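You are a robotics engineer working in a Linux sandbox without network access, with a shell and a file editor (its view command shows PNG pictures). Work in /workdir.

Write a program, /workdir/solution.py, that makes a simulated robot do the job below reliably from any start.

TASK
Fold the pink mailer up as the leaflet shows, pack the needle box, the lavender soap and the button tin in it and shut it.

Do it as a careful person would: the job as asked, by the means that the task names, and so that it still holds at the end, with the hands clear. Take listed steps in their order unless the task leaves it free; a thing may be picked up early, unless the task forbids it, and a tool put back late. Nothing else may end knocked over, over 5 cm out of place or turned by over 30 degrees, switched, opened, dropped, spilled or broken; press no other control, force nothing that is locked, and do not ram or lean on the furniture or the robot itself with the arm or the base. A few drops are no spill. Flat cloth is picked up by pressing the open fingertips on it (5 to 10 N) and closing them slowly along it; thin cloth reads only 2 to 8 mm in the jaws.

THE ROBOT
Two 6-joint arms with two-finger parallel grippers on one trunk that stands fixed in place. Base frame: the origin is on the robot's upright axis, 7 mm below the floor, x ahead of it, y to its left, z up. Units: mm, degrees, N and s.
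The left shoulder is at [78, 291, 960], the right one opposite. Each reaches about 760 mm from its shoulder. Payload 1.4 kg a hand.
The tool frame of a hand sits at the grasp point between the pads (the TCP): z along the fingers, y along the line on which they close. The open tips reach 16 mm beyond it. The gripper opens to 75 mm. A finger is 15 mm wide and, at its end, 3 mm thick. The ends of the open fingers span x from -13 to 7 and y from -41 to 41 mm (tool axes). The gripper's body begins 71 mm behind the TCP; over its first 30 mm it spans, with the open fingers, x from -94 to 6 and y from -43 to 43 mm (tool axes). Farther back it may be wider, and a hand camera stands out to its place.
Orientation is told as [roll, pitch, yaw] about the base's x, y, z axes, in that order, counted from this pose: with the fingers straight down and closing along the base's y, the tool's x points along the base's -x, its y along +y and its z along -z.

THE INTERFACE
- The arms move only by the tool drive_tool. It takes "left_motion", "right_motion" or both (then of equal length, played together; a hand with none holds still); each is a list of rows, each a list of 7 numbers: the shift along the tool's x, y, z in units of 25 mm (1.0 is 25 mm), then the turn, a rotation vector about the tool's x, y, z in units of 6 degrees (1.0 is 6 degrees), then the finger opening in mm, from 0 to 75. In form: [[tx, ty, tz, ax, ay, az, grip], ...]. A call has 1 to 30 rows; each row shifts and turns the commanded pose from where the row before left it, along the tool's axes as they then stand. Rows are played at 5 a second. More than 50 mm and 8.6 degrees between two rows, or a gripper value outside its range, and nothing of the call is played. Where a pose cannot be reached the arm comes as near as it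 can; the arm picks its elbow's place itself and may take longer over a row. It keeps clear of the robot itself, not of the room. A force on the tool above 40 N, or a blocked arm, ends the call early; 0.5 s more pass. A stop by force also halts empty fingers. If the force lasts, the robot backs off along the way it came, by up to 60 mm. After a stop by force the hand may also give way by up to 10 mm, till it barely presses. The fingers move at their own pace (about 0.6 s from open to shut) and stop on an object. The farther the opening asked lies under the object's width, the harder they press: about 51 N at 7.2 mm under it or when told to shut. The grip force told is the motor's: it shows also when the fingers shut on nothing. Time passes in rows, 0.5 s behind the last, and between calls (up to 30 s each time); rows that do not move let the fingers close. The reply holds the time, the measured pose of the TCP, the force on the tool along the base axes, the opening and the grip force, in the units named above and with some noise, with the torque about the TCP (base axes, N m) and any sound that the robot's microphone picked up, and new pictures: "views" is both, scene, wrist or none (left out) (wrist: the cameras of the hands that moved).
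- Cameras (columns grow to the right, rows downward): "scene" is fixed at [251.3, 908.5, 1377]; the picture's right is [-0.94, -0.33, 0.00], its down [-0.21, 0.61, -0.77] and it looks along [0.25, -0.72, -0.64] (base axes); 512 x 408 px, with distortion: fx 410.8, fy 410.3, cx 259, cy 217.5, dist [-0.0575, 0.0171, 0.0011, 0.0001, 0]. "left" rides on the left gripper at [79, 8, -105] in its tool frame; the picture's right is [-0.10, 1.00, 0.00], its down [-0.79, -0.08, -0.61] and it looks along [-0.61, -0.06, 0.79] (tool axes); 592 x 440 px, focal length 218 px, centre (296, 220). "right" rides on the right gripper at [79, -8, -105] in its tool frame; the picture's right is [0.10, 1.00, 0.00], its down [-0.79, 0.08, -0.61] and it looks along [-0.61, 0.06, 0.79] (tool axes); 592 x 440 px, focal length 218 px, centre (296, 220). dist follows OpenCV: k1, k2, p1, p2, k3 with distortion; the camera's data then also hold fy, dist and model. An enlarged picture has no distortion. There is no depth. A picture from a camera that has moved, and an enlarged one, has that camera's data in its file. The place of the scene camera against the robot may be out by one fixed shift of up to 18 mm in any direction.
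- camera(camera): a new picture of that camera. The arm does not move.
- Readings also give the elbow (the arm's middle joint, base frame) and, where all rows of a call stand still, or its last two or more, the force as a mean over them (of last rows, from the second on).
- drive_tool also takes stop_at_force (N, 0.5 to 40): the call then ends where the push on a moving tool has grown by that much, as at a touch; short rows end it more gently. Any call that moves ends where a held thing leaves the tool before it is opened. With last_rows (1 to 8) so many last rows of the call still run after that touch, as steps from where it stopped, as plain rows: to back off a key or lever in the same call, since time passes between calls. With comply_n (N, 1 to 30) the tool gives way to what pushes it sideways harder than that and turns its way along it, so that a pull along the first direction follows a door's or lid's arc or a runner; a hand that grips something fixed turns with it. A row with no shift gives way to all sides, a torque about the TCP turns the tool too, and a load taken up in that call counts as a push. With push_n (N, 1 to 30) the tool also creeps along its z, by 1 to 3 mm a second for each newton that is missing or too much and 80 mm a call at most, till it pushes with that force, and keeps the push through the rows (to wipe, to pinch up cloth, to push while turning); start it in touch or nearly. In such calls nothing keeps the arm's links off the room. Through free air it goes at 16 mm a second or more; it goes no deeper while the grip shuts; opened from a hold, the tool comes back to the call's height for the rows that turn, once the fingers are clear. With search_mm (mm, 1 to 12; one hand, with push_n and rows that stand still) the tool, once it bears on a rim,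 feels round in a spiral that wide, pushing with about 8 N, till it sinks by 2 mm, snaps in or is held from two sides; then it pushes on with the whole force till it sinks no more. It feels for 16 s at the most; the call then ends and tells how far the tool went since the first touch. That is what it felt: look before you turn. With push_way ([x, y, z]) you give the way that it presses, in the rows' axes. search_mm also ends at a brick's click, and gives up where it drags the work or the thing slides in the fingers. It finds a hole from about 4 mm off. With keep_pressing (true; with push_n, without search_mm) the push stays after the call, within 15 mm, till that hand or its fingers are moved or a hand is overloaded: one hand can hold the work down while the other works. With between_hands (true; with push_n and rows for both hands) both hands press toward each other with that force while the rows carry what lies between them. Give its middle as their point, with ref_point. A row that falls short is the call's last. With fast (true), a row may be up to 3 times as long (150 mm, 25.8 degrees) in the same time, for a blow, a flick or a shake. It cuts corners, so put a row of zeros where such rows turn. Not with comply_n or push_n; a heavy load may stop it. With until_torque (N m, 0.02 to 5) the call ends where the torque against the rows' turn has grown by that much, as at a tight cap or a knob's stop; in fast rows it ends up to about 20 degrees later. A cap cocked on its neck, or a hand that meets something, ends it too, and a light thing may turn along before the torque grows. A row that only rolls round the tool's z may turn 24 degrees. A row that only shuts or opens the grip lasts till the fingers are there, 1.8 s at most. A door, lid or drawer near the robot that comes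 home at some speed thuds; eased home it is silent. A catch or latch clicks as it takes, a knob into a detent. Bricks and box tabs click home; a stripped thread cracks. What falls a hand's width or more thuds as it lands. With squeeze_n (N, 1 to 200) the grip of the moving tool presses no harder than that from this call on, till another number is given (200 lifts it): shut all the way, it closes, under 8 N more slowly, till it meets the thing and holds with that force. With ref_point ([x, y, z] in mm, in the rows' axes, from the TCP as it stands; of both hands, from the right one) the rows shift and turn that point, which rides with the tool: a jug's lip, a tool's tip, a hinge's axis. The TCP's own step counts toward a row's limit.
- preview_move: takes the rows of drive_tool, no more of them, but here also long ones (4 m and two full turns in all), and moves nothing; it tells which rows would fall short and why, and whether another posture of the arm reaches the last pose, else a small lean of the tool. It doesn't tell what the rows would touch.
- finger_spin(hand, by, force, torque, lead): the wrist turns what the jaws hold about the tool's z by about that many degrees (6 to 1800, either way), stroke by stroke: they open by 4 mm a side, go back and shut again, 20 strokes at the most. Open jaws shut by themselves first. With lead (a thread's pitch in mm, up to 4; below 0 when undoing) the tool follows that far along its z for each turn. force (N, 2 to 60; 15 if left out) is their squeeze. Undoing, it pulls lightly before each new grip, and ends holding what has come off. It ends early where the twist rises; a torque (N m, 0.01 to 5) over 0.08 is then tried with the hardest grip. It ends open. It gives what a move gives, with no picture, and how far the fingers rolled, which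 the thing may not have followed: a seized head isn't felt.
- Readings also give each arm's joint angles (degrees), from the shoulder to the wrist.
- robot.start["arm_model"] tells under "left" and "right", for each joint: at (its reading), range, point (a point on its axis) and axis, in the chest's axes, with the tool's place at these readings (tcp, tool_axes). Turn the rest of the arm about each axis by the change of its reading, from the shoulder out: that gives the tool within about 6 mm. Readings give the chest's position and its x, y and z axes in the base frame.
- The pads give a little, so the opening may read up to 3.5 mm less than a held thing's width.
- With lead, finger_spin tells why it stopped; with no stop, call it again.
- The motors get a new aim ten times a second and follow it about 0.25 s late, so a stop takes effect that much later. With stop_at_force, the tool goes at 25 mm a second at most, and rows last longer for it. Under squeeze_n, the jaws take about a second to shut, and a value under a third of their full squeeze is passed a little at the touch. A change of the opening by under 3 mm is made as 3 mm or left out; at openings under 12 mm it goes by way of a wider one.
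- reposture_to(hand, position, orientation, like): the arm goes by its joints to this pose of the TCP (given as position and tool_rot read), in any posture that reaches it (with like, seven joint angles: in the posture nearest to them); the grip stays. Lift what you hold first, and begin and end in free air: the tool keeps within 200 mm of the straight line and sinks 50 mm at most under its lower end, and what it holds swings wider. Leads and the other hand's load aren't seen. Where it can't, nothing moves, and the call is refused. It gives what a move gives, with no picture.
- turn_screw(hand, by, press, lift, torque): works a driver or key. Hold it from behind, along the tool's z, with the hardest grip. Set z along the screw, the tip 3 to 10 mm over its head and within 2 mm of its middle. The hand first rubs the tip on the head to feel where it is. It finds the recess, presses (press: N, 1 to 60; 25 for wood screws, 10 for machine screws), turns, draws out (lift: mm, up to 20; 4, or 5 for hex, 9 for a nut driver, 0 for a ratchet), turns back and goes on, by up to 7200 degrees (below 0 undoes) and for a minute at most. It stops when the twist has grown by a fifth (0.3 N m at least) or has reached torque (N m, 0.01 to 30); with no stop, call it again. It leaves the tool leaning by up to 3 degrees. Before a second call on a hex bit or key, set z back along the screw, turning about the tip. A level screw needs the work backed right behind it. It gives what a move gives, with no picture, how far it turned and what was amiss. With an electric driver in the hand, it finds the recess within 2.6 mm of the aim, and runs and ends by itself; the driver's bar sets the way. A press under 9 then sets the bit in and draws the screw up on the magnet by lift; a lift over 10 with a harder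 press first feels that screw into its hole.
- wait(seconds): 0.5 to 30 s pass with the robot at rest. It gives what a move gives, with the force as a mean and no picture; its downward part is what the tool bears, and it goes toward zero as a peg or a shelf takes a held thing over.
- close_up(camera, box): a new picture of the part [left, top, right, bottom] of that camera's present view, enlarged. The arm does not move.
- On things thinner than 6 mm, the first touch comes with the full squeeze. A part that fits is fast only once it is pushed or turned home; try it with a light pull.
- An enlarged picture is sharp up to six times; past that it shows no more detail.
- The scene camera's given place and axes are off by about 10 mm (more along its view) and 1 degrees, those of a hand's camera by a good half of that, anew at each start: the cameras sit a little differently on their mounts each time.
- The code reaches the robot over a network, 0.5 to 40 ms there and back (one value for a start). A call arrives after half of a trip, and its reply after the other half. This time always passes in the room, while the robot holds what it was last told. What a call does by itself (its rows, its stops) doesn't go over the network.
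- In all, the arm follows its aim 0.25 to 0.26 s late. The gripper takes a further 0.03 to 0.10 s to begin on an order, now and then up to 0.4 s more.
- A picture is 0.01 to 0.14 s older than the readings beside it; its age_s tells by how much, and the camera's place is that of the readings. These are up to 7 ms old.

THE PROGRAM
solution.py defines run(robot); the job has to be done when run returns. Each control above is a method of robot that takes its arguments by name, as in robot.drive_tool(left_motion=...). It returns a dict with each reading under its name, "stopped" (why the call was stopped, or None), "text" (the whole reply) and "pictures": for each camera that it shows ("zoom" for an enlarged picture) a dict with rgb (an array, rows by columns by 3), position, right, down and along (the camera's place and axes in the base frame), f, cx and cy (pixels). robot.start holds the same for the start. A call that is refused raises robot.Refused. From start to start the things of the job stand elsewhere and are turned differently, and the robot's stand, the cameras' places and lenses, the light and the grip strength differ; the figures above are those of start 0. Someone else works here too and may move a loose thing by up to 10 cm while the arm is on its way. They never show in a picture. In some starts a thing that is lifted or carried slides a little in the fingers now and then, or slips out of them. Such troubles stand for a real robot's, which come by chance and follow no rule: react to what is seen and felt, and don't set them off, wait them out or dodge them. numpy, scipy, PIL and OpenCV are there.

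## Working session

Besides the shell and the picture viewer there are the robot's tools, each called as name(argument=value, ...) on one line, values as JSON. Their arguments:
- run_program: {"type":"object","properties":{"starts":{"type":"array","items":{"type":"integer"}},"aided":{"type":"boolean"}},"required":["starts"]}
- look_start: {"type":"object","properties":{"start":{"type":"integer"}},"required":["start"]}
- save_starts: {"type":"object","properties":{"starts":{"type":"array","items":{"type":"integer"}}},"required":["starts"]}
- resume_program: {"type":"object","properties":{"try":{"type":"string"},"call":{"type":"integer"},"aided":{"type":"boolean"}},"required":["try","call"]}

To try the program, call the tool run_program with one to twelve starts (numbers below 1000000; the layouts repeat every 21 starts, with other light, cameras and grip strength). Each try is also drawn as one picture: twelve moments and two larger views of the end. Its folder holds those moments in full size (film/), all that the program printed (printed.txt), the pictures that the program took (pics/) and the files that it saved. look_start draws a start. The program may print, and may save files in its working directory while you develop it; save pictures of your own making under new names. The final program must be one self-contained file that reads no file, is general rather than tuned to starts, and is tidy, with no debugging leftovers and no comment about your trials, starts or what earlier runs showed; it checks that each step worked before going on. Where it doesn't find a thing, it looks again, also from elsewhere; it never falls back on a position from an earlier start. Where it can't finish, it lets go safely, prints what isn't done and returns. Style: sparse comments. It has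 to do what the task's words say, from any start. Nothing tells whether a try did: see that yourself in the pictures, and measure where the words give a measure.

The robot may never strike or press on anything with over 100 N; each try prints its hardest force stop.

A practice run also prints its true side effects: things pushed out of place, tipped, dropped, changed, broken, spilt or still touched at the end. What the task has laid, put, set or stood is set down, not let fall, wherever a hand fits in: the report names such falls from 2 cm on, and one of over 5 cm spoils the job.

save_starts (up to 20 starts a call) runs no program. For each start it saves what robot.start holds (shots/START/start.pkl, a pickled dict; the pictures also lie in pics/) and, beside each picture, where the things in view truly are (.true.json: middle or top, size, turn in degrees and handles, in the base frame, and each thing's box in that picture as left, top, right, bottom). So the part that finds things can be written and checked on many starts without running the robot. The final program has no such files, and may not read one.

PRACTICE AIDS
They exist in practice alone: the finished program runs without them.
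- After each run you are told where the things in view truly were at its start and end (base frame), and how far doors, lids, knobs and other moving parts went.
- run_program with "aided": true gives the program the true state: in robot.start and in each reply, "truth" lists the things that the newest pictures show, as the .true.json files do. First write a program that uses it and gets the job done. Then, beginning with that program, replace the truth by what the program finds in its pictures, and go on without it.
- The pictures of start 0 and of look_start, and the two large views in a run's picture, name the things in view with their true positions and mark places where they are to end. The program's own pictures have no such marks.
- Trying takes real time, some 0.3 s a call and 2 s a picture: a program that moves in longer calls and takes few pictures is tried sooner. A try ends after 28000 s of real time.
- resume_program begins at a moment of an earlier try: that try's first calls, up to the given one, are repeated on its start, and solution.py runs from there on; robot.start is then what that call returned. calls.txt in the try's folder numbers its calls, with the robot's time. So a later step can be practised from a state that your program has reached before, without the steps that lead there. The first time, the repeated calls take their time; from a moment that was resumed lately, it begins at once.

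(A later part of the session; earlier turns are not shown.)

```bash
cd /workdir && python3 - <<'E'
p='exp/feas.py';s=open(p).read()
s=s.replace("""def _choose(H,strokes):
""","""def _choose(H,strokes):
    if getattr(H,'why',0):
        for i,pts in enumerate(strokes):
            for arm in H.rig.arms: print('  ',i,arm.side,[round(min(H.planner.stroke(arm,pts[:k+1])[0],99)) for k in range(len(pts))],[round(min(H.planner.stroke(arm,[p])[0],99)) for p in pts])
""").replace("sh=H.share\n","sh=H.share;H.why=why\n")
open(p,'w').write(s)
E
cat > /tmp/t.py <<'E'
exec(open('/workdir/exp/feas.py').read())
for P in (450,150,-120),(430,50,-150): cost_of('fold_tuck2',P,TRAY,why=True)
F={**TRAY,'lid':3}
F[('wing',1)]=93
F[('wing',-1)]=93
for P in (450,150,-120),(430,50,-30): cost_of('fold_tuck',P,F,why=True)
cost_of('tuck_in',(400,50,-90),{**F,'tuck':75,'lid':30},why=True,verbose=True)
E
time OMP_NUM_THREADS=1 OPENBLAS_NUM_THREADS=1 python3 /tmp/t.py
```

```text
   0 left [99, 99, 99, 99, 99, 99, 99, 99, 99, 99, 99, 99, 99] [99, 99, 99, 99, 50, 1, 6, 99, 99, 99, 7, 7, 8]
   0 right [99, 99, 99, 99, 99, 99, 99, 99, 99, 99, 99, 99, 99] [99, 99, 99, 99, 99, 35, 17, 11, 11, 99, 17, 17, 14]
   1 left [99, 99, 99, 99, 99, 99, 99, 99, 99, 99, 99, 99, 99] [99, 99, 99, 99, 1, 1, 1, 99, 99, 99, 3, 3, 2]
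   1 right [0, 0, 1, 1, 1, 1, 1, 17, 20, 99, 99, 99, 99] [0, 0, 0, 0, 0, 0, 0, 3, 3, 4, 0, 0, 0]
   plan ['-', '-', '-', '-'] 90 ()
   0 left [99, 99, 99, 99, 99, 99, 99, 99, 99, 99, 99, 99, 99] [99, 99, 99, 99, 51, 51, 3, 99, 99, 99, 3, 3, 4]
   0 right [21, 48, 71, 99, 99, 99, 99, 99, 99, 99, 99, 99, 99] [21, 22, 22, 34, 34, 20, 16, 42, 42, 99, 18, 18, 19]
   1 left [99, 99, 99, 99, 99, 99, 99, 99, 99, 99, 99, 99, 99] [99, 99, 99, 99, 0, 0, 0, 99, 99, 99, 0, 0, 1]
   1 right [0, 0, 0, 0, 0, 1, 1, 99, 99, 99, 99, 99, 99] [0, 0, 0, 0, 0, 0, 0, 99, 99, 99, 0, 0, 0]
   plan ['-', '-', '-', '-'] 90 ()
   0 left [99, 99, 99, 99, 99, 99, 99, 99, 99, 99, 99] [99, 99, 99, 0, 74, 1, 6, 6, 13, 13, 11]
   0 right [12, 28, 43, 53, 64, 74, 99, 99, 99, 99, 99] [12, 15, 15, 9, 7, 6, 5, 5, 6, 6, 6]
   1 left [99, 99, 99, 99, 99, 99, 99, 99, 99, 99, 99] [99, 99, 99, 0, 1, 0, 59, 59, 2, 2, 1]
   1 right [0, 1, 1, 2, 2, 2, 12, 12, 21, 21, 22] [0, 0, 0, 0, 0, 0, 0, 0, 0, 0, 0]
   plan ['-', '-', '-', 22] 90 ()
   0 left [0, 1, 1, 2, 2, 3, 99, 99, 99, 99, 99] [0, 0, 0, 0, 0, 1, 3, 3, 1, 1, 2]
   0 right [99, 99, 99, 99, 99, 99, 99, 99, 99, 99, 99] [99, 99, 99, 0, 0, 0, 5, 5, 0, 0, 0]
   1 left [12, 30, 46, 61, 76, 99, 99, 99, 99, 99, 99] [12, 16, 16, 7, 4, 6, 8, 8, 8, 8, 10]
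   1 right [99, 99, 99, 99, 99, 99, 99, 99, 99, 99, 99] [99, 99, 99, 13, 9, 9, 19, 19, 0, 0, 1]
   plan ['-', '-', '-', '-'] 90 ()
   0 left [0, 0, 11, 14, 20, 48, 67] [0, 0, 0, 0, 0, 0, 0]
   0 right [0, 0, 11, 14, 20, 48, 67] [0, 0, 0, 0, 0, 0, 0]
   plan [] 67 (0, 'left')
      [ -0.   -7.  189.9] z [ 0.5 -0.2 -0.8] x [-0.9 -0.1 -0.5] [-27.  34.  69.  74. -33.  58.] 66
      [ -0.   -7.  159.9] z [ 0.5 -0.2 -0.8] x [-0.9 -0.1 -0.5] [-27.  35.  76.  67. -33.  58.] 66
      [ -0.   -9.  144.4] z [ 0.5 -0.1 -0.9] x [-0.9 -0.  -0.5] [-29.  26.  92.  50. -28.  56.] 54
      [  0.    1.8 135.5] z [ 0.5  0.  -0.9] x [-0.9  0.  -0.5] [-30.  24.  97.  42. -25.  57.] 46
      [ -0.   -2.7 128.1] z [ 0.5  0.1 -0.9] x [-0.9  0.1 -0.5] [-32.  19. 107.  31. -21.  56.] 44
      [ -0.  -15.4 109.3] z [ 0.5  0.4 -0.8] x [-0.9  0.2 -0.5] [-38.  11. 128.   5. -10.  55.] 44
      [  0.  -24.1  90.8] z [ 0.5  0.5 -0.7] x [-0.9  0.3 -0.4] [-43.  11. 143. -20.  -0.  57.] 46
real	0m2.202s
user	0m2.112s
sys	0m0.088s
```

```bash
cd /workdir && python3 - <<'E'
p='src/70_job.py';s=open(p).read()
a=s.index("    def fold_tuck(");b=s.index("    def press_lid")
s=s[:a]+'''    def fold_tuck(self):
        shapes = [self.mailer.folded({'tuck': angle}) for angle in (0, 25, 50, 75, 100, 115, 115, 75)]
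        strokes = [leading(shapes, ('tuck', (s * 64, 286), (s, 0.5)), ease=40) for s in (-1, 1)]
        _, arm, path = self.prepare(strokes, wall_grips(self.mailer, (-1, 1)))
        self.approach(arm, path[0])
        self.guide(arm, path[1:], squeeze_n=50)

    def tuck_in(self):
        lid, tuck = self.mailer['lid'], self.mailer['tuck']
        folds = [(max(lid, least), angle) for least, angle in ((4, 92), (10, 116), (26, 120), (42, 120), (54, 120), (66, 116))]
        arm, path = self.choose([[tucking(self.mailer, lid, tuck, 25), tucking(self.mailer, lid, tuck),
                                  *[tucking(self.mailer, *fold, push=-4 * Z) for fold in folds]]])
        self.approach(arm, path[0])
        self.guide(arm, path[1:], squeeze_n=15)
        self.rig.move(arm, dict(grip=75, push=0 * Z, rows=4), dict(at=arm.aim[0] + 60 * Z))

'''+s[b:]
open(p,'w').write(s)
p='src/55_strokes.py';s=open(p).read()
a=s.index('def tucking');b=s.index('def pins(')
s=s[:a]+'''def tucking(shape, lid, tuck, gap=0, **more):
    """A stroke's point with one fingertip on the tuck flap and the other behind the lid."""
    shape, across = shape.folded({'lid': lid, 'tuck': tuck}), shape.way(0, cos(lid / 3), sin(lid / 3))
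    near, (corner, axes) = shape.on('tuck', 0, 281, -CARD / 2 - gap)[0], shape.on('lid', 0, 239.4, -CARD / 2)
    grip = min((corner - near) @ axes[:, 2] / (across @ axes[:, 2]) + max(116 - tuck, 0) / 3, 75)
    return dict(at=near + across * grip / 2, grip=grip, options=pinching(across), shape=shape, step=8, steady=6,
                touch=['lid', 'tuck'], wish=lambda tools: (angle_to(tools[..., 2], -Z) / 30) ** 2, **more)


'''+s[b:]
open(p,'w').write(s)
E
./build.sh
cat > /tmp/t.py <<'E'
exec(open('/workdir/exp/feas.py').read())
K=dict(xs=(380,420,460),ys=(0,80,160,260),yaws=(-45,-60,-75,-90,-105,-120,-135))
fmap('fold_tuck',TRAY,**K)
fmap('fold_wing',{**TRAY,'tuck':68},1,**K)
fmap('fold_wing',{**TRAY,'tuck':68},-1,**K)
F={**TRAY,'lid':3,'tuck':68}
fmap('fold_wing',F,1,**K)
F[('wing',1)]=93
fmap('fold_wing',F,-1,**K)
F[('wing',-1)]=93
fmap('tuck_in',F,**K)
E
time OMP_NUM_THREADS=1 OPENBLAS_NUM_THREADS=1 python3 /tmp/t.py
```

```text
fold_tuck () columns yaw (-45, -60, -75, -90, -105, -120, -135) blocks x (380, 420, 460)
y   0  74l 17l  -   -   -  15r 73r | 36l 28l 10l  -   9r 27r 35r | 27l 27l 15l  -  14r 26r 26r
y  80  30l  -   -  63r  7r  -   -  | 38l  -   -  19r  6r  -   -  | 76l 11l  -  25r  7r 46r 11r
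y 160   -   -   -  36r 89r  -  10r |  -   -   -  12r  -   -   3r |  -  25l  -   -   -  87r  3r
y 260   -   -   -  65r 64r  4r  6r |  -   -   -   -   -   2r  4r |  -   -   -   -   -   3r  3r
fold_wing (1,) columns yaw (-45, -60, -75, -90, -105, -120, -135) blocks x (380, 420, 460)
y   0   -   -   -   -  36r 57r  -  |  -   -   -   -  21r 44r  -  |  -   -   -   -  20r 25r 55r
y  80   -   -   -  24r 25r 54r  -  |  -   -   -  24r 14r 44r  -  |  -   -   -  14r 13r 23r 55r
y 160   -   -  52r 11r 14r 52r  -  |  -   -   -   7r 11r 24r 59r |  -   -   -   7r  5r 17r 38r
y 260   -   -   -   3r 10r 22r 52r |  -   -   -   3r  4r 16r 28r |  -   -   -  41r  3r 10r 18r
fold_wing (-1,) columns yaw (-45, -60, -75, -90, -105, -120, -135) blocks x (380, 420, 460)
y   0   -  57l 36l  -   -   -   -  |  -  44l 21l  -   -   -   -  | 55l 25l 20l  -   -   -   - 
y  80   -  59l 21l  -   -   -   -  |  -  53l  -   -   -   -   -  | 56l 32l  -   -   -   -   - 
y 160  69l 19l  -   -   -   -   -  | 60l 26l  -   -   -   -   -  | 52l 41l  -   -   -   -   - 
y 260  18l  -   -   -   -   -   -  | 23l  -   -   -   -   -   -  | 34l  -   -   -   -   -   - 
fold_wing (1,) columns yaw (-45, -60, -75, -90, -105, -120, -135) blocks x (380, 420, 460)
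y   0   -   -   -  71r 70r  -   -  |  -   -   -  44r 33r  -   -  |  -   -   -  18r 23r 78r 85r
y  80   -   -   -   -  64r  -   -  |  -   -   -  55r 25r  -   -  |  -   -   -  25r 17r  -   - 
y 160   -   -   -   -  56r 63r  -  |  -   -   -  37r 66r 84r 54r |  -   -   -  13r  -   -  31r
y 260   -   -   -   -  56r 41r 82r |  -   -  32r 38r 34r 15r 37r |  -   -   -  82r  -  13r 23r
fold_wing (-1,) columns yaw (-45, -60, -75, -90, -105, -120, -135) blocks x (380, 420, 460)
y   0   -   -  74l 71l  -   -   -  |  -   -  57l 60l  -   -   -  |  -   -  38l 36l  -   -   - 
y  80   -   -  57l 48l  -   -   -  |  -  69l 46l 45l  -   -   -  |  -  74l 47l 52l  -   -   - 
y 160   -  38l 40l 56l  -   -   -  |  -   -  35l 64l  -   -   -  |  -  77l 32l 85l  -   -   - 
y 260  37l 32l 57l  -   -   -   -  | 50l 32l 60l  -   -   -   -  |  -  33l 63l  -   -   -   - 
tuck_in () columns yaw (-45, -60, -75, -90, -105, -120, -135) blocks x (380, 420, 460)
y   0   6l  7l  7l  8l  7r  7r  6r |  7l  8l  8l 10r  8r  8r  7r |  9l  9l 11l 14l 11r  9r  9r
y  80   5l  6l  6l  6l  7l  8r  8r |  6l  6l  7l  8l  9l 11r 10r |  7l  8l  9l 11l 15r 13r 12r
y 160   5l  5l  5l  5l  5l  5l  5l |  6l  6l  6l  7l 18r 17r  7l |  6l  7l  8l  9l 22r 20r  9l
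y 260   5l  5l  5l  8l  8l  5l  5l |  5l  5l  6l  6l  6l  6l  5l |  6l  7l  7l 51r 39r  7l  7l
real	0m11.641s
user	0m20.573s
sys	0m0.522s
```

```bash
cd /workdir
python3 - <<'E'
p='src/70_job.py';s=open(p).read()
a=s.index("    def raise_lid(");b=s.index("    def fold_wing")
s=s[:a]+'''    def raise_lid(self):
        wings = {('wing', s): 97 for s in (-1, 1)}
        shapes = [self.mailer.folded({'lid': angle, **wings}) for angle in (*angles(self.mailer['lid'], 32), 32, 14)]
        strokes = [leading(shapes, (('wing', s), (s * 138, 198), (s, 0.3)), 30, steady=6, ease=40, first=self.mailer)
                   for s in (-1, 1)]
        arm, path = self.choose(strokes)
        for point in path[3:]:
            point['push'] = -6 * Z * (point['shape'] is not shapes[-1])
        self.approach(arm, path[0])
        self.guide(arm, path[1:], 1.3, squeeze_n=12)

'''+s[b:]
s=s.replace("""        arm, path = self.choose([leading(shapes, ('front', (u, -105), (0, -1))) for u in (-30, 30)])""","""        arm, path = self.choose([leading(shapes, ('front', (u, -105), (0, -1)), 30) for u in (-30, 30)])""")
open(p,'w').write(s)
E
cat > exp/e38.py <<'E'
def run(robot):
    rig,H,m=resume(robot,'071_start9/packed');S=rig.robot
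    H.planner.boxes=[(vec(750,0,850),vec(90,250,130),np.eye(3))]
    nt=H.note
    H.note=lambda arm,tag:nt(arm,'.')
    step(H,'tow',420,60,-105,quiet=1)
    if DRY: H.mailer=H.mailer.moved(420,60,-105)
    step(H,'fold_tuck',dry={'tuck':68})
    step(H,'fold_wing',1,dry={('wing',1):93})
E
./build.sh exp/e38.py && python3 exp/dry.py
```

```text
   plan [] 1 (0, 'left')
== 438 tow46- 
   plan ['-', '-', '-', 5] 7 (1, 'right', True)
== 457 fold_tuck 
   plan ['-', 17] 12 (0, 'right', False)
== 470 fold_wing1 
dry ok, sim time 65
```

resume_program(try="071_start9", call=429, aided=true)

```text
start 9: the program ran to its end; ended at 761 s after 57 calls; force stops 0; side effects: swap box right dust is still touched; swap box left side is still touched; swap box left inner is still touched; picture: runs/072_start9/film.png
truly, at the start (base frame, mm): pink mailer middle [438.0, -27.0, 732.0], turned -31.0 degrees; needle box middle [362.0, -337.0, 746.0], turned 101.0 degrees; pink mailer inside top [440.0, -24.0, 733.0], turned -31.0 degrees; lavender soap middle [268.0, -349.0, 747.0], turned 92.0 degrees; button tin middle [457.0, -325.0, 747.0], turned 97.0 degrees; narrow cream board middle [362.0, -337.0, 734.0], turned 97.0 degrees; pink mailer left front ear middle [287.0, -43.0, 732.0], turned to -0.0 degrees (shut 90.0, open 0.0); pink mailer left wall top middle [288.0, 64.0, 732.0], turned to 0.0 degrees (shut 90.0, open 0.0); pink mailer left outer wall middle [322.0, 43.0, 732.0], turned to -0.0 degrees (shut 90.0, open 0.0); pink mailer left inner wall middle [255.0, 84.0, 732.0], turned to 0.0 degrees (shut 90.0, open 0.0); pink mailer front wall middle [389.0, -107.0, 732.0], turned to 0.0 degrees (shut 90.0, open 0.0); pink mailer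 left back ear middle [383.0, 113.0, 732.0], turned to 0.0 degrees (shut 90.0, open 0.0); pink mailer right front ear middle [493.0, -168.0, 732.0], turned to -0.0 degrees (shut 90.0, open 0.0); pink mailer back wall middle [486.0, 52.0, 732.0], turned to -0.0 degrees (shut 90.0, open 0.0); pink mailer left lid wing middle [436.0, 189.0, 732.0], turned to 0.0 degrees (shut 90.0, open 0.0); pink mailer right outer wall middle [553.0, -98.0, 732.0], turned to -0.0 degrees (shut 90.0, open 0.0)
truly, at the end (base frame, mm): pink mailer middle [407.0, 67.0, 732.0], turned -105.0 degrees; needle box middle [426.0, 116.0, 741.0], turned 165.0 degrees; pink mailer inside top [411.0, 66.0, 733.0], turned -105.0 degrees; lavender soap middle [399.0, 14.0, 742.0], turned 165.0 degrees; button tin middle [407.0, 64.0, 742.0], turned 174.0 degrees; pink mailer left front ear middle [401.0, 167.0, 767.0], turned to 89.5 degrees (shut 90.0, open 0.0); pink mailer left wall top middle [431.0, 159.0, 805.0], turned to 89.2 degrees (shut 90.0, open 0.0); pink mailer left inner wall middle [430.0, 156.0, 769.0], turned to 91.1 degrees (shut 90.0, open 0.0); pink mailer left outer wall middle [432.0, 162.0, 769.0], turned to 89.7 degrees (shut 90.0, open 0.0); pink mailer right lid wing middle [432.0, -57.0, 859.0], turned to 2.6 degrees (shut 90.0, open 0.0); pink mailer front wall middle [352.0, 81.0, 768.0], turned to 89.4 degrees (shut 90.0, open 0.0); pink mailer left lid wing middle [490.0, 164.0, 859.0], turned to 1.2 degrees (shut 90.0, open 0.0); pink mailer right wall top middle [383.0, -25.0, 805.0], turned to 92.3 degrees (shut 90.0, open 0.0); pink mailer back wall middle [461.0, 53.0, 768.0], turned to 91.0 degrees (shut 90.0, open 0.0); pink mailer right outer wall middle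 [383.0, -28.0, 769.0], turned to 89.6 degrees (shut 90.0, open 0.0); pink mailer lid middle [462.0, 53.0, 860.0], turned to -2.3 degrees (shut 90.0, open 0.0)
truly, parts that move: pink mailer left front ear turns from 90 (shut) to 0 (open) degrees: -0 at the start, -0 to 89.9 on the way, 89.5 at the end; pink mailer left wall top turns from 90 (shut) to 0 (open) degrees: 0 at the start, 0 to 89.3 on the way, 89.2 at the end; pink mailer left outer wall turns from 90 (shut) to 0 (open) degrees: -0 at the start, -0 to 90.3 on the way, 89.7 at the end; pink mailer left inner wall turns from 90 (shut) to 0 (open) degrees: 0 at the start, 0 to 91.1 on the way, 91.1 at the end; pink mailer front wall turns from 90 (shut) to 0 (open) degrees: 0 at the start, 0 to 89.4 on the way, 89.4 at the end; pink mailer left back ear turns from 90 (shut) to 0 (open) degrees: 0 at the start, 0 to 0 on the way, 0 at the end; pink mailer right front ear turns from 90 (shut) to 0 (open) degrees: -0 at the start, -0 to 89.5 on the way, 89.5 at the end; pink mailer back wall turns from 90 (shut) to 0 (open) degrees: -0 at the start, -0 to 91 on the way, 91 at the end
   plan [] 1 (0, 'left')
== 437 tow46- [410, 68, 732] y-103 front=89 back=89 lid=-40 fe-=90 o-=90 t-=89 i-=90 fe+=90 be+=90 o+=90 t+=92 i+=87
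   plan ['-', '-', '-', 6] 7 (1, 'right', True)
444 . r 65,156,191 e 1,-2,-2 F -2,7,-1 w40.4 [410, 65, 732] y-103 
446 . r 64,158,190 e 0,-1,-3 F -1,9,0 w2.1 tuck=-2
448 . r 65,132,205 e 1,-8,3 F -2,5,2 w2.1 lid=-32 tuck=11
450 . r 64,115,207 e 0,-5,4 F -3,3,1 w2.1 tuck=38
452 . r 64,101,199 e 0,-0,3 F -2,2,0 w2.1 lid=-36 tuck=68
454 . r 64,90,182 e -0,2,2 F -1,1,4 w2.1 lid=-38 tuck=96
456 . r 65,86,171 e 1,3,2 F -2,2,3 w2.1 tuck=112
458 . r 65,86,172 e 1,3,2 F -3,1,3 w2.1 
460 . r 64,103,199 e 0,2,4 F 0,-0,-3 w2.1 [411, 65, 732] y-103 lid=-36 tuck=70
462 . r 64,103,198 e 0,1,3 F -0,-1,-3 w40.0 tuck=58
464 . r 106,94,209 e -0,1,1 F -4,3,-1 w40.0 
== 467 fold_tuck 
   plan ['-', 24] 19 (0, 'right', False)
471 . r 132,89,127 e 3,4,-3 F 1,5,-5 w13.9 [411, 65, 733] y-103 lid=-27 w+=9
473 . r 111,91,130 e 4,7,-1 F 4,-3,3 w51.7 [407, 64, 733] y-105 t1 back=91 lid=-16
475 . r 84,89,133 e 9,8,1 F 7,-2,4 w54.9 [409, 64, 734] y-104 t1 lid=-6 w+=11
477 . r 54,90,129 e 1,4,0 F 4,-4,3 w39.9 [411, 68, 732] y-103 lid=-1 w+=6
479 . r 52,93,121 e 3,2,-4 F 3,-1,4  lid=-9
481 . r 52,90,128 e 3,5,-1 F -2,4,-5 w39.9 [409, 67, 732] y-104 lid=-1
483 . r 120,81,135 e 1,2,1 F -2,2,-4 w54.0 [407, 67, 732] y-105 lid=2 w+=2
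== 486 fold_wing1 lid=-2
```

```bash
cd /workdir
python3 - <<'E'
p='src/70_job.py';s=open(p).read()
a=s.index("    def raise_lid(");b=s.index("    def fold_tuck")
s=s[:a]+'''    def fold_wing(self, side):
        wing, strokes = ('wing', side), []
        for lid in (self.mailer['lid'], -15):
            folds = [*np.linspace((self.mailer['lid'], self.mailer[wing]), (lid, 120), 6), (lid, 120), (lid, 85)]
            shapes = [self.mailer.folded(dict(zip(('lid', wing), fold))) for fold in folds]
            strokes.append(leading(shapes, (wing, (side * 134, 197), (side, 0.4)), 36, steady=100, ease=45))
        _, arm, path = self.prepare(strokes, wall_grips(self.mailer, [-side]))
        self.approach(arm, path[0])
        self.guide(arm, path[1:], squeeze_n=30)

    def lead_lid(self):
        """Hold both wings in and bring the lid forward by them till they are inside."""
        wings = {('wing', s): 99 for s in (-1, 1)}
        shapes = [self.mailer.folded({'lid': angle, **wings}) for angle in (*angles(self.mailer['lid'], 42), 42)]
        paths = self.pair([leading(shapes, (('wing', s), (s * 130, 205), (s * 0.7, 1)), 28, 35, steady=10, ease=45,
                                   first=self.mailer) for s in (-1, 1)])
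        for arm, path in paths.items():
            self.approach(arm, path[0])
        for i in range(1, len(path)):
            self.rig.move_together({arm: [dict(path[i], rows=max(path[i].get('rows', 0), 3), push=-3 * Z * (2 < i < len(path) - 3))] for arm, path in paths.items()}, squeeze_n=10)
            for arm in paths: self.note(arm, '.')

'''+s[b:]
open(p,'w').write(s)
p='src/55_strokes.py';s=open(p).read()
a=s.index('def forking');b=s.index('def tucking')
open('exp/old_fork.py','w').write(s[a:b])
s=s[:a]+s[b:]
open(p,'w').write(s)
p='src/60_work.py';s=open(p).read()
s=s.rstrip('\n')+'''

    def pair(self, strokes):
        """Share two strokes out between the hands; returns each hand's path."""
        self.let_go()
        best = 90, None
        for (first, second), (points, more) in itertools.product(*map(itertools.permutations, (self.rig.arms, strokes))):
            cost, path = self.planner.stroke(first, points, (), best[0])
            if path:
                extra, beside = self.planner.stroke(second, more, sweep(first, path), best[0] - cost)
                best = (cost + extra, {first: path, second: beside}) if beside else best
        print('   plan []', round(best[0]), (0, 'both'))  # DEBUG
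        if not best[1]:
            raise Trouble('the hands do not reach')
        return best[1]


'''
open(p,'w').write(s)
p='exp/feas.py';s=open(p).read()
s+='''_pa=Hands.pair
def _pair(H,strokes):
    d=_pa(H,strokes);a,b=d;raise Done((0,a,d[a],d[b]))
Hands.pair=_pair
'''
open(p,'w').write(s)
E
./build.sh
cat > /tmp/t.py <<'E'
exec(open('/workdir/exp/feas.py').read())
K=dict(xs=(380,420,460),ys=(0,80,160,260),yaws=(-45,-60,-75,-90,-105,-120,-135))
F={**TRAY,'tuck':62}
fmap('fold_wing',F,1,**K)
F[('wing',1)]=68
fmap('fold_wing',F,-1,**K)
fmap('fold_wing',{**F,'lid':-15},-1,**K)
F[('wing',-1)]=68
fmap('lead_lid',{**F,'lid':-20},**K)
E
time OMP_NUM_THREADS=1 OPENBLAS_NUM_THREADS=1 python3 /tmp/t.py
```

```text
fold_wing (1,) columns yaw (-45, -60, -75, -90, -105, -120, -135) blocks x (380, 420, 460)
y   0   -   -   -   -  51r  -   -  |  -   -   -   -  52r  -   -  |  -   -   -   -  67r  -   - 
y  80   -   -   -   -   -   -   -  |  -   -   -   -   -   -   -  |  -   -   -   -   -   -   - 
y 160   -   -   -   -   -   -   -  |  -   -   -   -   -   -   -  |  -   -   -   -   -   -   - 
y 260   -   -   -   -   -   -   -  |  -   -   -   -   -   -   -  |  -   -   -   -   -   -   - 
fold_wing (-1,) columns yaw (-45, -60, -75, -90, -105, -120, -135) blocks x (380, 420, 460)
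y   0   -   -  51l  -   -   -   -  |  -   -  52l  -   -   -   -  |  -   -  67l  -   -   -   - 
y  80   -  53l  -   -   -   -   -  |  -   -   -   -   -   -   -  |  -   -   -   -   -   -   - 
y 160   -   -   -   -   -   -   -  |  -   -   -   -   -   -   -  |  -   -   -   -   -   -   - 
y 260   -   -   -   -   -   -   -  |  -   -   -   -   -   -   -  |  -   -   -   -   -   -   - 
fold_wing (-1,) columns yaw (-45, -60, -75, -90, -105, -120, -135) blocks x (380, 420, 460)
y   0   -   -   -   -   -   -   -  |  -   -   -   -   -   -   -  |  -   -   -   -   -   -   - 
y  80   -   -   -   -   -   -   -  |  -   -   -   -   -   -   -  |  -   -   -   -   -   -   - 
y 160   -   -   -   -   -   -   -  |  -   -   -   -   -   -   -  |  -   -   -   -   -   -   - 
y 260   -   -   -   -   -   -   -  |  -   -   -   -   -   -   -  |  -   -   -   -   -   -   - 
lead_lid () columns yaw (-45, -60, -75, -90, -105, -120, -135) blocks x (380, 420, 460)
y   0   -   -   -   -   -   -   -  |  -   -   -   -   -   -   -  |  -   -   -   -   -   -   - 
y  80   -   -   -   -   -   -   -  |  -   -   -   -   -   -   -  |  -   -   -   -   -   -   - 
y 160   -   -   -   -   -   -   -  |  -   -   -   -   -   -   -  |  -   -   -   -   -   -   - 
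y 260   -   -   -   -   -   -   -  |  -   -   -   -   -   -   -  |  -   -   -   -   -   -   - 
real	0m7.581s
user	0m13.064s
sys	0m0.324s
```

```bash
cd /workdir && cat > /tmp/t.py <<'E'
exec(open('/workdir/exp/feas.py').read())
F={**TRAY,'tuck':62}
for P in (400,0,-105),(400,60,-105),(400,60,-130): cost_of('fold_wing',P,F,1,why=True)
F[('wing',1)]=68
F[('wing',-1)]=68
H=job_at((420,0,-90),{**F,'lid':-20})
def pair(strokes):
    for i,pts in enumerate(strokes):
        for arm in H.rig.arms:
            print('  ',i,arm.side,[round(min(H.planner.stroke(arm,pts[:k+1])[0],99)) for k in range(len(pts))],[round(min(H.planner.stroke(arm,[p])[0],99)) for p in pts])
    plan_of(H,H.planner.stroke(arm,pts)[1]);raise SystemExit
H.pair=pair;H.lead_lid()
E
time OMP_NUM_THREADS=1 OPENBLAS_NUM_THREADS=1 python3 /tmp/t.py
```

```text
   0 left [99, 99, 99, 99, 99, 99, 99, 99, 99, 99, 99, 99] [99, 99, 99, 99, 99, 0, 0, 0, 0, 0, 0, 0]
   0 right [1, 1, 2, 4, 6, 7, 14, 19, 20, 21, 21, 21] [1, 1, 1, 0, 0, 0, 0, 1, 1, 0, 0, 0]
   1 left [99, 99, 99, 99, 99, 99, 99, 99, 99, 99, 99, 99] [99, 99, 99, 99, 99, 0, 0, 36, 36, 30, 30, 1]
   1 right [1, 1, 2, 3, 5, 6, 10, 99, 99, 99, 99, 99] [1, 1, 1, 0, 0, 0, 0, 57, 57, 0, 0, 0]
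   plan ['-', 21, '-', '-'] 51 (0, 'right', True)
   0 left [99, 99, 99, 99, 99, 99, 99, 99, 99, 99, 99, 99] [99, 99, 99, 99, 1, 0, 0, 0, 0, 0, 0, 0]
   0 right [1, 1, 2, 3, 5, 6, 10, 99, 99, 99, 99, 99] [1, 0, 0, 0, 0, 0, 0, 99, 99, 0, 0, 0]
   1 left [99, 99, 99, 99, 99, 99, 99, 99, 99, 99, 99, 99] [99, 99, 99, 99, 1, 0, 0, 99, 99, 99, 99, 43]
   1 right [1, 1, 2, 2, 4, 5, 9, 99, 99, 99, 99, 99] [1, 0, 0, 0, 0, 0, 0, 99, 99, 0, 0, 0]
   plan ['-', '-', '-', '-'] 90 ()
   0 left [99, 99, 99, 99, 99, 99, 99, 99, 99, 99, 99, 99] [99, 99, 99, 99, 0, 0, 0, 0, 0, 0, 0, 0]
   0 right [0, 1, 1, 2, 4, 5, 10, 99, 99, 99, 99, 99] [0, 0, 0, 0, 0, 0, 0, 99, 99, 0, 0, 0]
   1 left [99, 99, 99, 99, 99, 99, 99, 99, 99, 99, 99, 99] [99, 99, 99, 99, 0, 0, 0, 99, 99, 99, 99, 0]
   1 right [0, 1, 1, 1, 3, 5, 78, 99, 99, 99, 99, 99] [0, 0, 0, 0, 0, 0, 0, 99, 99, 0, 0, 0]
   plan ['-', '-', '-', '-'] 90 ()
   0 left [0, 3, 5, 7, 35, 99, 99, 99, 99, 99] [0, 2, 2, 2, 13, 84, 81, 81, 89, 13]
   0 right [1, 2, 4, 99, 99, 99, 99, 99, 99, 99] [1, 1, 1, 89, 86, 84, 81, 81, 89, 16]
   1 left [1, 2, 4, 99, 99, 99, 99, 99, 99, 99] [1, 1, 1, 89, 86, 84, 81, 81, 89, 16]
   1 right [0, 3, 5, 7, 35, 99, 99, 99, 99, 99] [0, 2, 2, 2, 13, 84, 81, 81, 89, 13]Traceback (most recent call last):
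  File "/tmp/t.py", line 12, in <module>
    H.pair=pair;H.lead_lid()
                ~~~~~~~~~~^^
  File "<string>", line 1444, in lead_lid
  File "/tmp/t.py", line 11, in pair
    plan_of(H,H.planner.stroke(arm,pts)[1]);raise SystemExit
    ~~~~~~~^^^^^^^^^^^^^^^^^^^^^^^^^^^^^^^^
  File "<string>", line 1575, in plan_of
TypeError: 'NoneType' object is not iterable

real	0m2.069s
user	0m1.995s
sys	0m0.072s
```

```bash
cd /workdir && python3 - <<'E'
p='src/70_job.py';s=open(p).read()
a=s.index("    def fold_wing(");b=s.index("    def fold_tuck")
s=s[:a]+'''    def start_wing(self, side):
        wing = 'wing', side
        shapes = [self.mailer.folded({wing: angle}) for angle in (*angles(self.mailer[wing], 98, 25), 98, 70)]
        points = leading(shapes, (wing, (side * 134, 197), (side, 0.4)), 36, steady=100, ease=45)
        _, arm, path = self.prepare([points], wall_grips(self.mailer, [-side]))
        self.approach(arm, path[0])
        self.guide(arm, path[1:], squeeze_n=30)

    def fold_wing(self, side):
        _, arm, path = self.prepare([forking(self.mailer, side)], wall_grips(self.mailer, [-side]))
        self.approach(arm, path[0])
        self.guide(arm, path[1:], squeeze_n=15)

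    def raise_lid(self):
        wings = {('wing', s): 97 for s in (-1, 1)}
        shapes = [self.mailer.folded({'lid': angle, **wings}) for angle in angles(self.mailer['lid'], 10)]
        arm, path = self.choose([leading(shapes, (('wing', s), (s * 140, 192), (s, 0)), 26, steady=6, ease=40,
                                         first=self.mailer) for s in (-1, 1)])
        for point in path[3:]:
            point['push'] = -5 * Z * ('grip' not in point and point is not path[-1])
        self.approach(arm, path[0])
        self.guide(arm, path[1:], 1.3, squeeze_n=12)

'''+s[b:]
s=s.replace("(0, 25, 50, 75, 100, 115, 115, 75)","(0, 25, 50, 75, 100, 115, 115, 85)")
open(p,'w').write(s)
p='src/55_strokes.py';s=open(p).read()
f=open('exp/old_fork.py').read()
f=f.replace("point(55, -26, 0, 0), point(42, 18, 14, 40), point(20, 38, 52, 75), point(-12, 42, 54, 112)","point(62, 36, 52, 55), point(20, 39, 52, 70), point(-12, 42, 52, 112)")
f=f.replace("point(32, 44, 54, 95)","point(36, 44, 54, 95)")
s=s.replace('def tucking',f+'def tucking')
open(p,'w').write(s)
p='src/60_work.py';s=open(p).read()
s=s[:s.index("    def pair")]+'\n'
open(p,'w').write(s)
p='exp/feas.py';s=open(p).read()
s=s[:s.index("_pa=Hands")];open(p,'w').write(s)
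E
cat > exp/e38.py <<'E'
def tow(H,*p):
    step(H,'tow',*p,quiet=1)
    if DRY: H.mailer=H.mailer.moved(*p)
def run(robot):
    rig,H,m=resume(robot,'072_start9/fold_tuck');S=rig.robot
    H.planner.boxes=[(vec(750,0,850),vec(90,250,130),np.eye(3))]
    nt=H.note
    H.note=lambda arm,tag:nt(arm,'.')
    for s in(1,-1):
        if s<0: tow(H,420,20,-72)
        step(H,'start_wing',s,dry={('wing',s):57},quiet=1)
        step(H,'fold_wing',s,dry={('wing',s):93})
    step(H,'raise_lid',dry={'lid':2})
    step(H,'tuck_in',dry={'tuck':115,'lid':65})
    step(H,'press_lid')
E
./build.sh exp/e38.py && python3 exp/dry.py
```

```text
   plan ['-', 7] 2 (0, 'right', False)
== 483 start_wing1 
   plan ['-', 23] 18 (0, 'right', False)
== 495 fold_wing1 
   plan [] 1 (0, 'left')
== 504 tow42- 
   plan [10, '-'] 13 (0, 'left', True)
== 522 start_wing- 
   plan [19, '-'] 14 (0, 'left', False)
== 534 fold_wing- 
   plan [] 50 (0, 'left')
== 550 raise_lid 
   plan [] 8 (0, 'left')
== 564 tuck_in 
   plan [] 1 (0, 'left')
== 575 press_lid 
dry ok, sim time 157
```

resume_program(try="072_start9", call=467, aided=true)

```text
start 9: the program crashed; ended at 855 s after 74 calls; force stops 0; side effects: none; picture: runs/073_start9/film.png
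truly, at the start (base frame, mm): pink mailer middle [438.0, -27.0, 732.0], turned -31.0 degrees; needle box middle [362.0, -337.0, 746.0], turned 101.0 degrees; pink mailer inside top [440.0, -24.0, 733.0], turned -31.0 degrees; lavender soap middle [268.0, -349.0, 747.0], turned 92.0 degrees; button tin middle [457.0, -325.0, 747.0], turned 97.0 degrees; narrow cream board middle [362.0, -337.0, 734.0], turned 97.0 degrees; pink mailer left front ear middle [287.0, -43.0, 732.0], turned to -0.0 degrees (shut 90.0, open 0.0); pink mailer left wall top middle [288.0, 64.0, 732.0], turned to 0.0 degrees (shut 90.0, open 0.0); pink mailer left outer wall middle [322.0, 43.0, 732.0], turned to -0.0 degrees (shut 90.0, open 0.0); pink mailer left inner wall middle [255.0, 84.0, 732.0], turned to 0.0 degrees (shut 90.0, open 0.0); pink mailer front wall middle [389.0, -107.0, 732.0], turned to 0.0 degrees (shut 90.0, open 0.0); pink mailer left back ear middle [383.0, 113.0, 732.0], turned to 0.0 degrees (shut 90.0, open 0.0); pink mailer right front ear middle [493.0, -168.0, 732.0], turned to -0.0 degrees (shut 90.0, open 0.0); pink mailer back wall middle [486.0, 52.0, 732.0], turned to -0.0 degrees (shut 90.0, open 0.0); pink mailer left lid wing middle [436.0, 189.0, 732.0], turned to 0.0 degrees (shut 90.0, open 0.0); pink mailer right outer wall middle [553.0, -98.0, 732.0], turned to -0.0 degrees (shut 90.0, open 0.0)
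truly, at the end (base frame, mm): pink mailer middle [405.0, 20.0, 732.0], turned -75.0 degrees; needle box middle [396.0, 73.0, 741.0], turned -164.0 degrees; pink mailer inside top [409.0, 21.0, 733.0], turned -75.0 degrees; lavender soap middle [428.0, -28.0, 742.0], turned -164.0 degrees; button tin middle [406.0, 18.0, 742.0], turned -155.0 degrees; pink mailer left lid wing middle [454.0, 121.0, 863.0], turned to 96.1 degrees (shut 90.0, open 0.0); pink mailer right wall top middle [430.0, -71.0, 805.0], turned to 91.2 degrees (shut 90.0, open 0.0); pink mailer right front ear middle [400.0, -80.0, 767.0], turned to 89.5 degrees (shut 90.0, open 0.0); pink mailer right inner wall middle [429.0, -68.0, 769.0], turned to 88.3 degrees (shut 90.0, open 0.0); pink mailer right outer wall middle [431.0, -75.0, 769.0], turned to 89.6 degrees (shut 90.0, open 0.0); pink mailer right lid wing middle [500.0, -45.0, 863.0], turned to 87.5 degrees (shut 90.0, open 0.0); pink mailer left wall top middle [379.0, 112.0, 805.0], turned to 88.0 degrees (shut 90.0, open 0.0); pink mailer left outer wall middle [379.0, 115.0, 769.0], turned to 89.6 degrees (shut 90.0, open 0.0); pink mailer left inner wall middle [380.0, 108.0, 769.0], turned to 91.4 degrees (shut 90.0, open 0.0); pink mailer front wall middle [350.0, 5.0, 768.0], turned to 89.2 degrees (shut 90.0, open 0.0); pink mailer lid middle [495.0, 45.0, 845.0], turned to -42.9 degrees (shut 90.0, open 0.0)
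truly, parts that move: pink mailer left front ear turns from 90 (shut) to 0 (open) degrees: -0 at the start, -0 to 89.6 on the way, 89.5 at the end; pink mailer left wall top turns from 90 (shut) to 0 (open) degrees: 0 at the start, 0 to 89.3 on the way, 88 at the end; pink mailer left outer wall turns from 90 (shut) to 0 (open) degrees: -0 at the start, -0 to 90.1 on the way, 89.6 at the end; pink mailer left inner wall turns from 90 (shut) to 0 (open) degrees: 0 at the start, 0 to 91.4 on the way, 91.4 at the end; pink mailer front wall turns from 90 (shut) to 0 (open) degrees: 0 at the start, 0 to 89.8 on the way, 89.2 at the end; pink mailer left back ear turns from 90 (shut) to 0 (open) degrees: 0 at the start, 0 to 89.5 on the way, 89.5 at the end; pink mailer right front ear turns from 90 (shut) to 0 (open) degrees: -0 at the start, -0 to 89.6 on the way, 89.5 at the end; pink mailer back wall turns from 90 (shut) to 0 (open) degrees: -0 at the start, -0 to 90.4 on the way, 89.9 at the end
   plan ['-', 7] 2 (0, 'right', False)
== 482 start_wing1 [411, 64, 732] y-103 front=89 back=90 lid=-35 tuck=58 fe-=90 be-=90 o-=90 t-=89 i-=91 w+=50 t+=92
   plan ['-', 23] 18 (0, 'right', False)
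486 . r 109,84,129 e 2,1,-2 F 2,-3,2 w52.4 w+=64 o+=90
488 . r 79,83,133 e 4,3,-0 F 5,-2,2 w52.4 [411, 65, 732] y-103 lid=-37 w+=101 i+=87
490 . r 57,88,128 e 4,2,-1 F 6,-3,2 w40.6 lid=-40 w+=132
492 . r 53,92,125 e 4,2,-1 F 4,1,4 w6.5 [410, 65, 732] y-103 lid=-36 w+=172
494 . r 52,85,129 e 3,-0,-1 F -1,3,-4 w39.5 lid=-40 w+=138
496 . r 123,80,136 e 0,1,2 F -2,3,-5 w53.6 w+=89
== 499 fold_wing1 
   plan [] 1 (0, 'left')
== 506 tow42- [415, 28, 732] y-72 fe+=90 be+=90
   plan [13, '-'] 16 (0, 'left', True)
== 522 start_wing- [412, 29, 732] y-71 lid=-38 w-=49 w+=87
   plan [21, '-'] 16 (0, 'left', False)
527 . l -107,88,135 e 0,3,5 F -1,-1,-3 w52.4 [412, 28, 732] y-71 w-=68
529 . l -76,84,134 e -1,2,2 F -3,-1,-1 w52.4 w-=103
531 . l -53,88,130 e -0,1,2 F -2,-3,4 w40.6 [412, 28, 733] y-71 lid=-40 w-=131
533 . l -51,97,125 e -2,5,1 F -3,-3,2 w6.8 [411, 28, 734] y-71 t1 lid=-38 w-=172
535 . l -50,87,127 e -1,-0,-1 F -0,2,-4 w39.8 [411, 28, 732] y-71 lid=-40 w-=137
537 . l -122,80,132 e 1,-1,-1 F 0,3,-4 w53.8 w-=96
== 540 fold_wing- 
   plan [] 90 (0, 'left')
Traceback (most recent call last):
  File "solution.py", line 1589, in run
    step(H,'raise_lid',dry={'lid':2})
    ~~~~^^^^^^^^^^^^^^^^^^^^^^^^^^^^^
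  File "solution.py", line 1571, in step
    H.quiet=quiet;name=f+''.join(str(x)[0] for x in a);getattr(H,f)(*a);peek(H,name);keep(H,name,0)
                                                       ~~~~~~~~~~~~^^^^
  File "solution.py", line 1446, in raise_lid
    arm, path = self.choose([leading(shapes, (('wing', s), (s * 140, 192), (s, 0)), 26, steady=6, ease=40,
                ~~~~~~~~~~~^^^^^^^^^^^^^^^^^^^^^^^^^^^^^^^^^^^^^^^^^^^^^^^^^^^^^^^^^^^^^^^^^^^^^^^^^^^^^^^
  File "solution.py", line 1278, in choose
    raise Trouble('the hands do not reach')
<run_path>.Trouble: the hands do not reach
```

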